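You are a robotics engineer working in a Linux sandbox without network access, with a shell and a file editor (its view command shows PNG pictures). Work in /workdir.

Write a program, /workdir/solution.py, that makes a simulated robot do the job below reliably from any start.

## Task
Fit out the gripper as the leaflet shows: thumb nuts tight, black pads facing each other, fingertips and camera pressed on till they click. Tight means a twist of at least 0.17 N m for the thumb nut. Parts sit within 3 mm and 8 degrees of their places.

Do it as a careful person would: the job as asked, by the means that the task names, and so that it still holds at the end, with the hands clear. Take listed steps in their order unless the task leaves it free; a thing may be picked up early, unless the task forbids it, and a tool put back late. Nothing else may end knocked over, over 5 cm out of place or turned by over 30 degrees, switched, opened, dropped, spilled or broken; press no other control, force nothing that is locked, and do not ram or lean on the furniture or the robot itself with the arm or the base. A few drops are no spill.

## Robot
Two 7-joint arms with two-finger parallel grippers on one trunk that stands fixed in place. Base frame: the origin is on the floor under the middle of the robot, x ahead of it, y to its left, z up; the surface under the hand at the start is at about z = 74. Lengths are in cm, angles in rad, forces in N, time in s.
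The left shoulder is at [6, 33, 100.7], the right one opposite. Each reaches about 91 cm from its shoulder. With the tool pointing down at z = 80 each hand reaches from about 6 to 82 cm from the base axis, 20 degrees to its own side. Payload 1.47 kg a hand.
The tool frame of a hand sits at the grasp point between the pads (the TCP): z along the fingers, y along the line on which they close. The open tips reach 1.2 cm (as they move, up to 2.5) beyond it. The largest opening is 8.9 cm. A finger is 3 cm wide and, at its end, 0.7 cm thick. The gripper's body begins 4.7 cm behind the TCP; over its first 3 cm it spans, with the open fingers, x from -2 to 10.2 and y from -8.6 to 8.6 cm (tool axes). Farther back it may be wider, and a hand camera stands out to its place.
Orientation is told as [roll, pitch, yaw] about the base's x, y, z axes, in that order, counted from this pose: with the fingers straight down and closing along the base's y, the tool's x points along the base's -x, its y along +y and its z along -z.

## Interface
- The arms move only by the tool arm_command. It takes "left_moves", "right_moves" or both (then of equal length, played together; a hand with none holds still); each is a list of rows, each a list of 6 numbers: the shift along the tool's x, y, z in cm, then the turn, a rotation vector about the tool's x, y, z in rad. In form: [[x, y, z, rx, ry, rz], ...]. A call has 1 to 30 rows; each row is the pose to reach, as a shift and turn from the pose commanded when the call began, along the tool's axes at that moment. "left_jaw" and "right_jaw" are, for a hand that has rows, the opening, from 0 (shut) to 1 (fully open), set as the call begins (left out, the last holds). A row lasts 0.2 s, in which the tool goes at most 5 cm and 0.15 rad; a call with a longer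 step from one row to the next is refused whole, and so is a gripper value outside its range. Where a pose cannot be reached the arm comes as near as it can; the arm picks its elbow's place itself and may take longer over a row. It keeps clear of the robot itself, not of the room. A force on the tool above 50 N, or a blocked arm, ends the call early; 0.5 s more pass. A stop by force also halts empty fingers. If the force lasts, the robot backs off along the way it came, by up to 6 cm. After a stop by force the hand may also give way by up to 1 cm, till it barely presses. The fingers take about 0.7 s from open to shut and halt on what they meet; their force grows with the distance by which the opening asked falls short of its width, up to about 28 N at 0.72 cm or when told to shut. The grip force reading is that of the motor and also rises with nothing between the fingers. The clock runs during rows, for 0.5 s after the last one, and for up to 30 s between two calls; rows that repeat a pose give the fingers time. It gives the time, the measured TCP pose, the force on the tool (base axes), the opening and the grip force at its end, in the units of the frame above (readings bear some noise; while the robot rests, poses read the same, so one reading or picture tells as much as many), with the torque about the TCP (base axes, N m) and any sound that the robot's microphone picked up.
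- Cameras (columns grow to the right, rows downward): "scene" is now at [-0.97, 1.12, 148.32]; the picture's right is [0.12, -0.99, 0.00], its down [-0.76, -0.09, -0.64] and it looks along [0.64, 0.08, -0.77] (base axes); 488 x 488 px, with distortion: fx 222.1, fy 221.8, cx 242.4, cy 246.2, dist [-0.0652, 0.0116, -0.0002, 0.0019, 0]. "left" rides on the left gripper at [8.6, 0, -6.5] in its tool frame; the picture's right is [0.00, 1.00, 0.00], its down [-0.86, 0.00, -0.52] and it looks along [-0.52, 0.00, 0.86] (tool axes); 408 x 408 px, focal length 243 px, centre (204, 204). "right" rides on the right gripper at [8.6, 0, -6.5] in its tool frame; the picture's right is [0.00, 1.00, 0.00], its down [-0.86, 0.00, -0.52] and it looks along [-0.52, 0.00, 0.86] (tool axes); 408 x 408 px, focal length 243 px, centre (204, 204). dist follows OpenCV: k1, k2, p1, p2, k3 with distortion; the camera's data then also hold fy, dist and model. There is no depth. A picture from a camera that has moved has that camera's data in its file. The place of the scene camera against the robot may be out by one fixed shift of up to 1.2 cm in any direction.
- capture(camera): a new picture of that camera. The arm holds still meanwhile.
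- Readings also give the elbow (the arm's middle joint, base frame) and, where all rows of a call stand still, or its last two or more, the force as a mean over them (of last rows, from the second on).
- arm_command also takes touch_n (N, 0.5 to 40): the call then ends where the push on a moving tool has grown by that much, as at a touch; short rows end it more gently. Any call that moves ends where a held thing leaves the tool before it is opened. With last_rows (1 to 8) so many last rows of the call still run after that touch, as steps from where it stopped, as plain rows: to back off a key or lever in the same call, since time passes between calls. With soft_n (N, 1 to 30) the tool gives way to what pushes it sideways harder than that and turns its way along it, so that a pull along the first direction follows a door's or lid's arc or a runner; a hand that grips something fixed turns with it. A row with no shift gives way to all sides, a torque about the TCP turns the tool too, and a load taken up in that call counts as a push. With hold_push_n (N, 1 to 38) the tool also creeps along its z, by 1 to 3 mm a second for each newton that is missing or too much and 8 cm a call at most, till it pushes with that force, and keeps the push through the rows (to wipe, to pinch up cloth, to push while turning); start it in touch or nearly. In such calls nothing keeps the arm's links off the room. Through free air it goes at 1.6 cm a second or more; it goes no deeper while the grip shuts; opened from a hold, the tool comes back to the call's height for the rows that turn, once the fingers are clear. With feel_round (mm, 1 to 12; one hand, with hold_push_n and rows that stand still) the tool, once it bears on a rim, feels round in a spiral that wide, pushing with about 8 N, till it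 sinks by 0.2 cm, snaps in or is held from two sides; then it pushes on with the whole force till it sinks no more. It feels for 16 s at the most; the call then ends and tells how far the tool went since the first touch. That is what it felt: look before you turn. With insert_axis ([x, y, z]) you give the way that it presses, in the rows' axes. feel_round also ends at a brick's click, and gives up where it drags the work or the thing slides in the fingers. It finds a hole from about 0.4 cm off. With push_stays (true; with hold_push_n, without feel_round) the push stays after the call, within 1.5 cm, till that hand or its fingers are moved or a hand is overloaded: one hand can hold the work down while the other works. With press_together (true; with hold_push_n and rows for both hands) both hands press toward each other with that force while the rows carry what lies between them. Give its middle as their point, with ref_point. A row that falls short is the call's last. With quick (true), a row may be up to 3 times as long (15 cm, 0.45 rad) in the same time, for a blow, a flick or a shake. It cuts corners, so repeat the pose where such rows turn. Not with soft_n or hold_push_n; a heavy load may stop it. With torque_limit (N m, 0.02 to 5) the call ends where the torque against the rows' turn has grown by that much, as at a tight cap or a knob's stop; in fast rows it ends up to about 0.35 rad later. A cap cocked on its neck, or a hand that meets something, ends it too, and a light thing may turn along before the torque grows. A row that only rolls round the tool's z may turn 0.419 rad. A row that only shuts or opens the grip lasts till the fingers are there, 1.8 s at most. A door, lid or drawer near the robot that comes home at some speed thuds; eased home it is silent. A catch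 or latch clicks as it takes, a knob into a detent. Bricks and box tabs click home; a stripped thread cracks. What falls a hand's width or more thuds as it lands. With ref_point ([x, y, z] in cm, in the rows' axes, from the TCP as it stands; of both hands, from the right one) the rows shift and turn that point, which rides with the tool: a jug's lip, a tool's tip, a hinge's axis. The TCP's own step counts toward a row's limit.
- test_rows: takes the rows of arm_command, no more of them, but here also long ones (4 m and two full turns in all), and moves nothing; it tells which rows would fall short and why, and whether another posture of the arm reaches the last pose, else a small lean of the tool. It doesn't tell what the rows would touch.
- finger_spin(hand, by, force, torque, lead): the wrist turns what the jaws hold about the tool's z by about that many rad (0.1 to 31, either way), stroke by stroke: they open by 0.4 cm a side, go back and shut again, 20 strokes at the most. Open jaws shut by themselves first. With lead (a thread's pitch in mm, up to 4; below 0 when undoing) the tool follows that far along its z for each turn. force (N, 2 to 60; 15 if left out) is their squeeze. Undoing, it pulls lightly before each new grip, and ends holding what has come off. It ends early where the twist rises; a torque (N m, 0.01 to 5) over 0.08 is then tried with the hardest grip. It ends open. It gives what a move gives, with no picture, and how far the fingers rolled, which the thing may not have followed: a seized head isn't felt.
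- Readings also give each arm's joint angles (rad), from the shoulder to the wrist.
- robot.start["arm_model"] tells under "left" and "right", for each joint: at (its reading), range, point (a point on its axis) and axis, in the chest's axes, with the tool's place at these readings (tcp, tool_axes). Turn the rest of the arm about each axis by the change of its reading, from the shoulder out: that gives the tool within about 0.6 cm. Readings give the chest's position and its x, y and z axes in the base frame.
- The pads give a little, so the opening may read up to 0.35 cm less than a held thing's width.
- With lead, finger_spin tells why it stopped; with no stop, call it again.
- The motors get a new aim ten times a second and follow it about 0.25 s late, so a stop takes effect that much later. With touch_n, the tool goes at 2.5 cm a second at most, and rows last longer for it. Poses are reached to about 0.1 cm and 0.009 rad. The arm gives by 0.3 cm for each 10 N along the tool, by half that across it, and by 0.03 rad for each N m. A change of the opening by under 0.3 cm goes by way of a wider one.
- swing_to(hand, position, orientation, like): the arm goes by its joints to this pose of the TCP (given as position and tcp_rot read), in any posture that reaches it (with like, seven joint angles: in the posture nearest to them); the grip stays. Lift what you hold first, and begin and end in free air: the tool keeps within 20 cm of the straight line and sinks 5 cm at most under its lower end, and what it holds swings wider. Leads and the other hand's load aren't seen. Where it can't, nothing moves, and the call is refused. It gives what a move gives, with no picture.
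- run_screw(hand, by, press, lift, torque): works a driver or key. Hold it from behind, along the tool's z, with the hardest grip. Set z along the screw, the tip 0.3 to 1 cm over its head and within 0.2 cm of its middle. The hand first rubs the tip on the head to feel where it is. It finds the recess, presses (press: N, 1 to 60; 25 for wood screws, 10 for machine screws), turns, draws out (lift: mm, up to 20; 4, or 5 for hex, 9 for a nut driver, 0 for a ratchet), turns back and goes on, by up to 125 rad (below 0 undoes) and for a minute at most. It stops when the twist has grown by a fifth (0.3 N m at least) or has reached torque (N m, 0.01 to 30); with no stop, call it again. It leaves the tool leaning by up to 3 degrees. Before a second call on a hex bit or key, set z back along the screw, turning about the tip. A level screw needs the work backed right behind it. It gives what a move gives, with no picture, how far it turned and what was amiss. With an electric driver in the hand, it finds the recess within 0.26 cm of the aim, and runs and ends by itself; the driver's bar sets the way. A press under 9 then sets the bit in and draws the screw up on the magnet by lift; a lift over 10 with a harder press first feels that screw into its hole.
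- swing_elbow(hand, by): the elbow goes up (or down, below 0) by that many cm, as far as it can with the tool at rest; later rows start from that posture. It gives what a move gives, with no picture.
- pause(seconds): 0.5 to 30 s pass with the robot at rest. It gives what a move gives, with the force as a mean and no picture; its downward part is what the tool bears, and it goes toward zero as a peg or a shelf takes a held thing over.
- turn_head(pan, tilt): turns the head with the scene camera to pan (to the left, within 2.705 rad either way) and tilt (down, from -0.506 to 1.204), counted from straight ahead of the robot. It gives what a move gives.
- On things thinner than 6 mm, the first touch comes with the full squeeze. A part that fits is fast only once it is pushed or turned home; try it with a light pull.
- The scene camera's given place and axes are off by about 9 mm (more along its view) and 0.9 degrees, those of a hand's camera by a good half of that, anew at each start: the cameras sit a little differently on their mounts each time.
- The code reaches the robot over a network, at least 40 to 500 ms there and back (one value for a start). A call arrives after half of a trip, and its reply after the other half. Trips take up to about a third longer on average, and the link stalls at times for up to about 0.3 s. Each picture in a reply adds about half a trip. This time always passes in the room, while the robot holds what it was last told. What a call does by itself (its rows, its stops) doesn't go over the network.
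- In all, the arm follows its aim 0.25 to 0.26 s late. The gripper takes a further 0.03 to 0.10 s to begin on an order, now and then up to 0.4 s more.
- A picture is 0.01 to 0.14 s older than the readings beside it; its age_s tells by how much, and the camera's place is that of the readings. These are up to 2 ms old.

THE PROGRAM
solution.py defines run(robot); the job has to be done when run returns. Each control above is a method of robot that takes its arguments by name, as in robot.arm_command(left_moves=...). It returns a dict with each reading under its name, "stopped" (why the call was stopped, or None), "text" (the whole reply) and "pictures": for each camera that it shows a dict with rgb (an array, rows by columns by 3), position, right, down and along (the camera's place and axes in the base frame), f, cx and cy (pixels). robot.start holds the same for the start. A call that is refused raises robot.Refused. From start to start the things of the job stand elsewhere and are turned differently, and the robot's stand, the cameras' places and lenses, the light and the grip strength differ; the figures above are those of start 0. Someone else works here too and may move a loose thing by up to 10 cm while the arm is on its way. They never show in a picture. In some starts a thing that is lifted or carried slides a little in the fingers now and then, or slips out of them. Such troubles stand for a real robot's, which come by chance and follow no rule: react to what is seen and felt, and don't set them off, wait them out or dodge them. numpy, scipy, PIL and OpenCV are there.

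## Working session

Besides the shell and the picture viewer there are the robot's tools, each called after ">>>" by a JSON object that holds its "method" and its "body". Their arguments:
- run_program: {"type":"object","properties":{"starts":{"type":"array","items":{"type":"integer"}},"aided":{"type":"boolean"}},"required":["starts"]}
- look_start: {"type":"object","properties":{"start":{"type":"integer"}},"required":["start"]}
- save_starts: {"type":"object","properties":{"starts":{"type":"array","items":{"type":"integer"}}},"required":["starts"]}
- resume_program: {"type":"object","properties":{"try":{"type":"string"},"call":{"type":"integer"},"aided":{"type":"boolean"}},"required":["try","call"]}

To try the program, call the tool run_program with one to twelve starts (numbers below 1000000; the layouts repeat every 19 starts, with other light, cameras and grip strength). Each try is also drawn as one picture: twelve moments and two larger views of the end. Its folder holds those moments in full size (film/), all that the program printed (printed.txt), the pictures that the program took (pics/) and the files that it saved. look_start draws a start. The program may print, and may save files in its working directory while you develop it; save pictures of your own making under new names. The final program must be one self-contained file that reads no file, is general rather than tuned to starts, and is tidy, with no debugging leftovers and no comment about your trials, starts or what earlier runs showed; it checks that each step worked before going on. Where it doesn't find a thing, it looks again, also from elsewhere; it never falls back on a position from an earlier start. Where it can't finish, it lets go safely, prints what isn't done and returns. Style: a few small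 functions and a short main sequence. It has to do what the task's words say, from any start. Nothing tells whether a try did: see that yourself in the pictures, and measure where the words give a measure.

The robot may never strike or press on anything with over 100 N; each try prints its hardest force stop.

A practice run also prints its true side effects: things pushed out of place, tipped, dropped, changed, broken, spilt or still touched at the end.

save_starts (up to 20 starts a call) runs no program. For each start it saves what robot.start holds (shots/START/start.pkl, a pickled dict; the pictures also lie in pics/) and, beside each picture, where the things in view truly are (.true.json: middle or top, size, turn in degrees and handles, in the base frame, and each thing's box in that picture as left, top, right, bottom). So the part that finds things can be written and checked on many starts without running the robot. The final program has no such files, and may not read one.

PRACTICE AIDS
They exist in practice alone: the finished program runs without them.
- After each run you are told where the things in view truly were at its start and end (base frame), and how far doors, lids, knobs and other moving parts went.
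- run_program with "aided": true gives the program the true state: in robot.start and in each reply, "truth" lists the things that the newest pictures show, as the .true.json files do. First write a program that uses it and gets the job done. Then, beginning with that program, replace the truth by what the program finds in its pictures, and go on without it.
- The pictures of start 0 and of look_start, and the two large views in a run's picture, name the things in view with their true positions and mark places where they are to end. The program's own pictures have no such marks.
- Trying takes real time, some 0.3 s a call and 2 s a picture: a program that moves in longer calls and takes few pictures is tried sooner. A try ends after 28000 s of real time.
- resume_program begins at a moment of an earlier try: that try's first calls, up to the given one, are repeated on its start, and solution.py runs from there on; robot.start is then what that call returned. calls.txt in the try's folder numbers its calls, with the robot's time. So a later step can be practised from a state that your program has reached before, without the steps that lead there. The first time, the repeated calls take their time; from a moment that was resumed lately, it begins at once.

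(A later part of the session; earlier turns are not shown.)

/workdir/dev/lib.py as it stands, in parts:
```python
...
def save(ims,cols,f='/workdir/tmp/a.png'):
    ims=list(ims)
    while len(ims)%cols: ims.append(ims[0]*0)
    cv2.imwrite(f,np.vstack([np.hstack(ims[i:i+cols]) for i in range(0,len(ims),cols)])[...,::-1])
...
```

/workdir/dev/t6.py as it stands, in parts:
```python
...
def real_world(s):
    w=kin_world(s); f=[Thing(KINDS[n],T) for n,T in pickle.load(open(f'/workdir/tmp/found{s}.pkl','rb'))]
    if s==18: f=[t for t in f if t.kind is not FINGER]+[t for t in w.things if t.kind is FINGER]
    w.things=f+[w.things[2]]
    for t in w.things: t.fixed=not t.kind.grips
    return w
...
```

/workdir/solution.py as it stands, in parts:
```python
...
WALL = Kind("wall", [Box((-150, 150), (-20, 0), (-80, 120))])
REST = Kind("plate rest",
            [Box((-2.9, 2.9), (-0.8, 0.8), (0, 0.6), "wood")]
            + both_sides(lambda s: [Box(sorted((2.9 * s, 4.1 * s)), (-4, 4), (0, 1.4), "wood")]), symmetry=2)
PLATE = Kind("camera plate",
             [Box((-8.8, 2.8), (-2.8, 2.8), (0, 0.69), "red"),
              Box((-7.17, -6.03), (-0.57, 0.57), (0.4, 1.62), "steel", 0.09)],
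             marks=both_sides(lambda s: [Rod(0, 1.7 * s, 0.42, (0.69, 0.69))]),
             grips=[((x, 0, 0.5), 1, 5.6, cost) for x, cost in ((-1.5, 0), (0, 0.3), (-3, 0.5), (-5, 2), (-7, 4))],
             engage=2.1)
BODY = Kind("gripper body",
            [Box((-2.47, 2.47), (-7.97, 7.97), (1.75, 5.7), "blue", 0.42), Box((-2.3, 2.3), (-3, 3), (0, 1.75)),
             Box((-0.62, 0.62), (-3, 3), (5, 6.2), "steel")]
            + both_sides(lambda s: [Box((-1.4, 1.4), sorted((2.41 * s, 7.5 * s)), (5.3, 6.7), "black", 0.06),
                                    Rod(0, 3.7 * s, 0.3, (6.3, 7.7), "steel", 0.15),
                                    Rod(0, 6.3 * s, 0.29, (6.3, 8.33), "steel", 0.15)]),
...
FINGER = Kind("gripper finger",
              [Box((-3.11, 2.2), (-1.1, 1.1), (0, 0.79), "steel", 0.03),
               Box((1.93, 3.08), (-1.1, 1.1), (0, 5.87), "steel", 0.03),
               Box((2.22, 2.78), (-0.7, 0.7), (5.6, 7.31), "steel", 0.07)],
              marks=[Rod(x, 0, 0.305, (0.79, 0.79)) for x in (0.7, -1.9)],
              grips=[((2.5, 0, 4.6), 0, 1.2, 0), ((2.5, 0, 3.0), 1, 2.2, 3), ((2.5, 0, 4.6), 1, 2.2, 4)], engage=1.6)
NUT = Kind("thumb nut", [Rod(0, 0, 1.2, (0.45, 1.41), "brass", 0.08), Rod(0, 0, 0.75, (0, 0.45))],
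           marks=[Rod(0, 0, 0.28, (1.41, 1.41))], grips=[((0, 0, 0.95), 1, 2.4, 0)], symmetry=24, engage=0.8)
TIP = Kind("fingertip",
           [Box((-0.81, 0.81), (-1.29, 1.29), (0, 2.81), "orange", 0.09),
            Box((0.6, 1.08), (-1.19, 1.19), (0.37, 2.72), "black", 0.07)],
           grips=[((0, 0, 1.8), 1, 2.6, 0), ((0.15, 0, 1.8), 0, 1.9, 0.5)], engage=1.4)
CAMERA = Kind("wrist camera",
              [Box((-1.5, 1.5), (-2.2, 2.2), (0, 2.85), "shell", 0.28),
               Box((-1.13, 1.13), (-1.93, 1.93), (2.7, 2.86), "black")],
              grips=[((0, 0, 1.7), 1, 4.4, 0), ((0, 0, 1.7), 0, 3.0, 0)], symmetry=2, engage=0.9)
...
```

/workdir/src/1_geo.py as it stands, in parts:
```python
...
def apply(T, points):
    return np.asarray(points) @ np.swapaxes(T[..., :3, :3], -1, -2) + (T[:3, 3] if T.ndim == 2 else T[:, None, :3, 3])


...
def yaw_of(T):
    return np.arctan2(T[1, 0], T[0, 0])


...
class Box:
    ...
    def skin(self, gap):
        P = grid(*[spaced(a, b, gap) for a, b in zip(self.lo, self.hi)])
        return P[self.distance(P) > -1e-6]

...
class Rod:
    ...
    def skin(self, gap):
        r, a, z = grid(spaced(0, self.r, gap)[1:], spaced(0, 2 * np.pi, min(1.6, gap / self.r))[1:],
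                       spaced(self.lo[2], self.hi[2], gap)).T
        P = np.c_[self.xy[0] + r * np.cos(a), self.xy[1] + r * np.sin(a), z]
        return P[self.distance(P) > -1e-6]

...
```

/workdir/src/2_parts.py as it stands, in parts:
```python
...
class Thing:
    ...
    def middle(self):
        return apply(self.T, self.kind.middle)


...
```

View /workdir/start0/pics/000_scene.png

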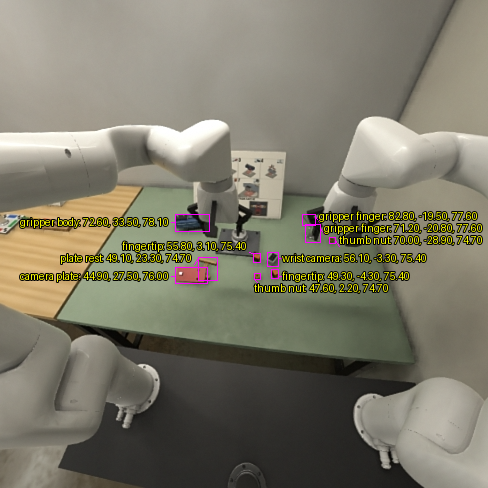

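```bash
cd /workdir/dev; cat > t11.py <<'E'
from t6 import *
for s in (4,14,18):
    w=real_world(s); print(s,[(t.kind.name.split()[-1],t.middle[:2].round(1).tolist(),int(np.degrees(yaw_of(t.T)))) for t in w.things])
E
python3 t11.py; time python3 t6.py 4 14; cat > top.py <<'E'
from t6 import *
ims=[]
for s in range(19):
    w=real_world(s); im=np.full((330,400,3),255,np.uint8)
    for t in w.things:
        if t.kind is WALL: continue
        col={PLATE:(200,0,0),BODY:(0,0,200),TIP:(255,128,0),NUT:(160,160,0),CAMERA:(0,0,0),REST:(150,100,50),FINGER:(0,160,160)}.get(t.kind,(170,170,170))
        for so in t.kind.solids:
            P=apply(t.T,so.skin(1)); uv=np.c_[200-4*P[:,1],330-4*(P[:,0]-25)].astype(np.int32); cv2.polylines(im,[cv2.convexHull(uv)],True,col,1)
    for h in w.hands: cv2.circle(im,(int(200-4*h.shoulder[1]),330-4*(6-25)),4*71,(0,200,0),1)
    cv2.putText(im,str(s),(5,325),0,.7,(0,0,0),2); im[:,0]=0; im[0]=0; ims.append(im)
save(ims,5)
E
python3 top.py
```

```text
4 [('stand', [64.6, 11.5], 0), ('leaflet', [95.6, 9.6], 0), ('body', [50.7, 8.5], 109), ('plate', [60.5, 28.9], -79), ('rest', [61.2, 27.7], 25), ('camera', [61.5, -4.2], -73), ('fingertip', [73.5, -6.3], 49), ('fingertip', [45.4, -18.4], -93), ('nut', [73.2, 20.5], 96), ('nut', [53.8, -5.3], -146), ('finger', [75.3, 12.2], 0), ('finger', [73.1, -21.9], 109), ('wall', [0.0, -58.1], 0)]
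14 [('stand', [69.6, 6.5], 0), ('leaflet', [101.7, 3.9], -1), ('body', [80.8, 24.8], -10), ('plate', [68.0, 26.7], -12), ('rest', [64.5, 29.7], -29), ('camera', [45.7, -20.1], -77), ('fingertip', [61.1, -5.7], -58), ('fingertip', [78.8, -3.6], -156), ('nut', [53.1, 5.6], 68), ('nut', [50.7, 13.5], 67), ('finger', [70.3, -22.0], -28), ('finger', [69.2, -11.2], 77), ('wall', [0.0, -63.5], 0)]
18 [('stand', [64.6, 1.5], 0), ('leaflet', [94.8, 3.4], 3), ('body', [65.2, 32.9], -93), ('plate', [51.9, 4.4], -6), ('rest', [58.8, 18.6], 0), ('camera', [73.3, -14.7], -169), ('fingertip', [50.2, -5.8], -114), ('fingertip', [44.0, 14.8], 97), ('nut', [69.3, 13.4], -92), ('nut', [66.5, -11.4], 164), ('finger', [93.5, -22.8], -160), ('finger', [60.1, -23.1], -52), ('wall', [0.0, -68.2], 0)]
4 pla l3(0) bod l1(0) fin l8(10) fin r6(20) nut l2(0) nut NONE[73. 21.] fin l1(0) fin l8(20) cam r5(10) 32
14 pla l4(4) bod NONE[81. 25.] fin r7(30) fin l6(20) nut l3(10) nut r6(20) fin l5(10) fin NONE[79. -4.] cam r6(10) 10
real	0m42.541s
user	0m42.621s
sys	0m0.047s
```

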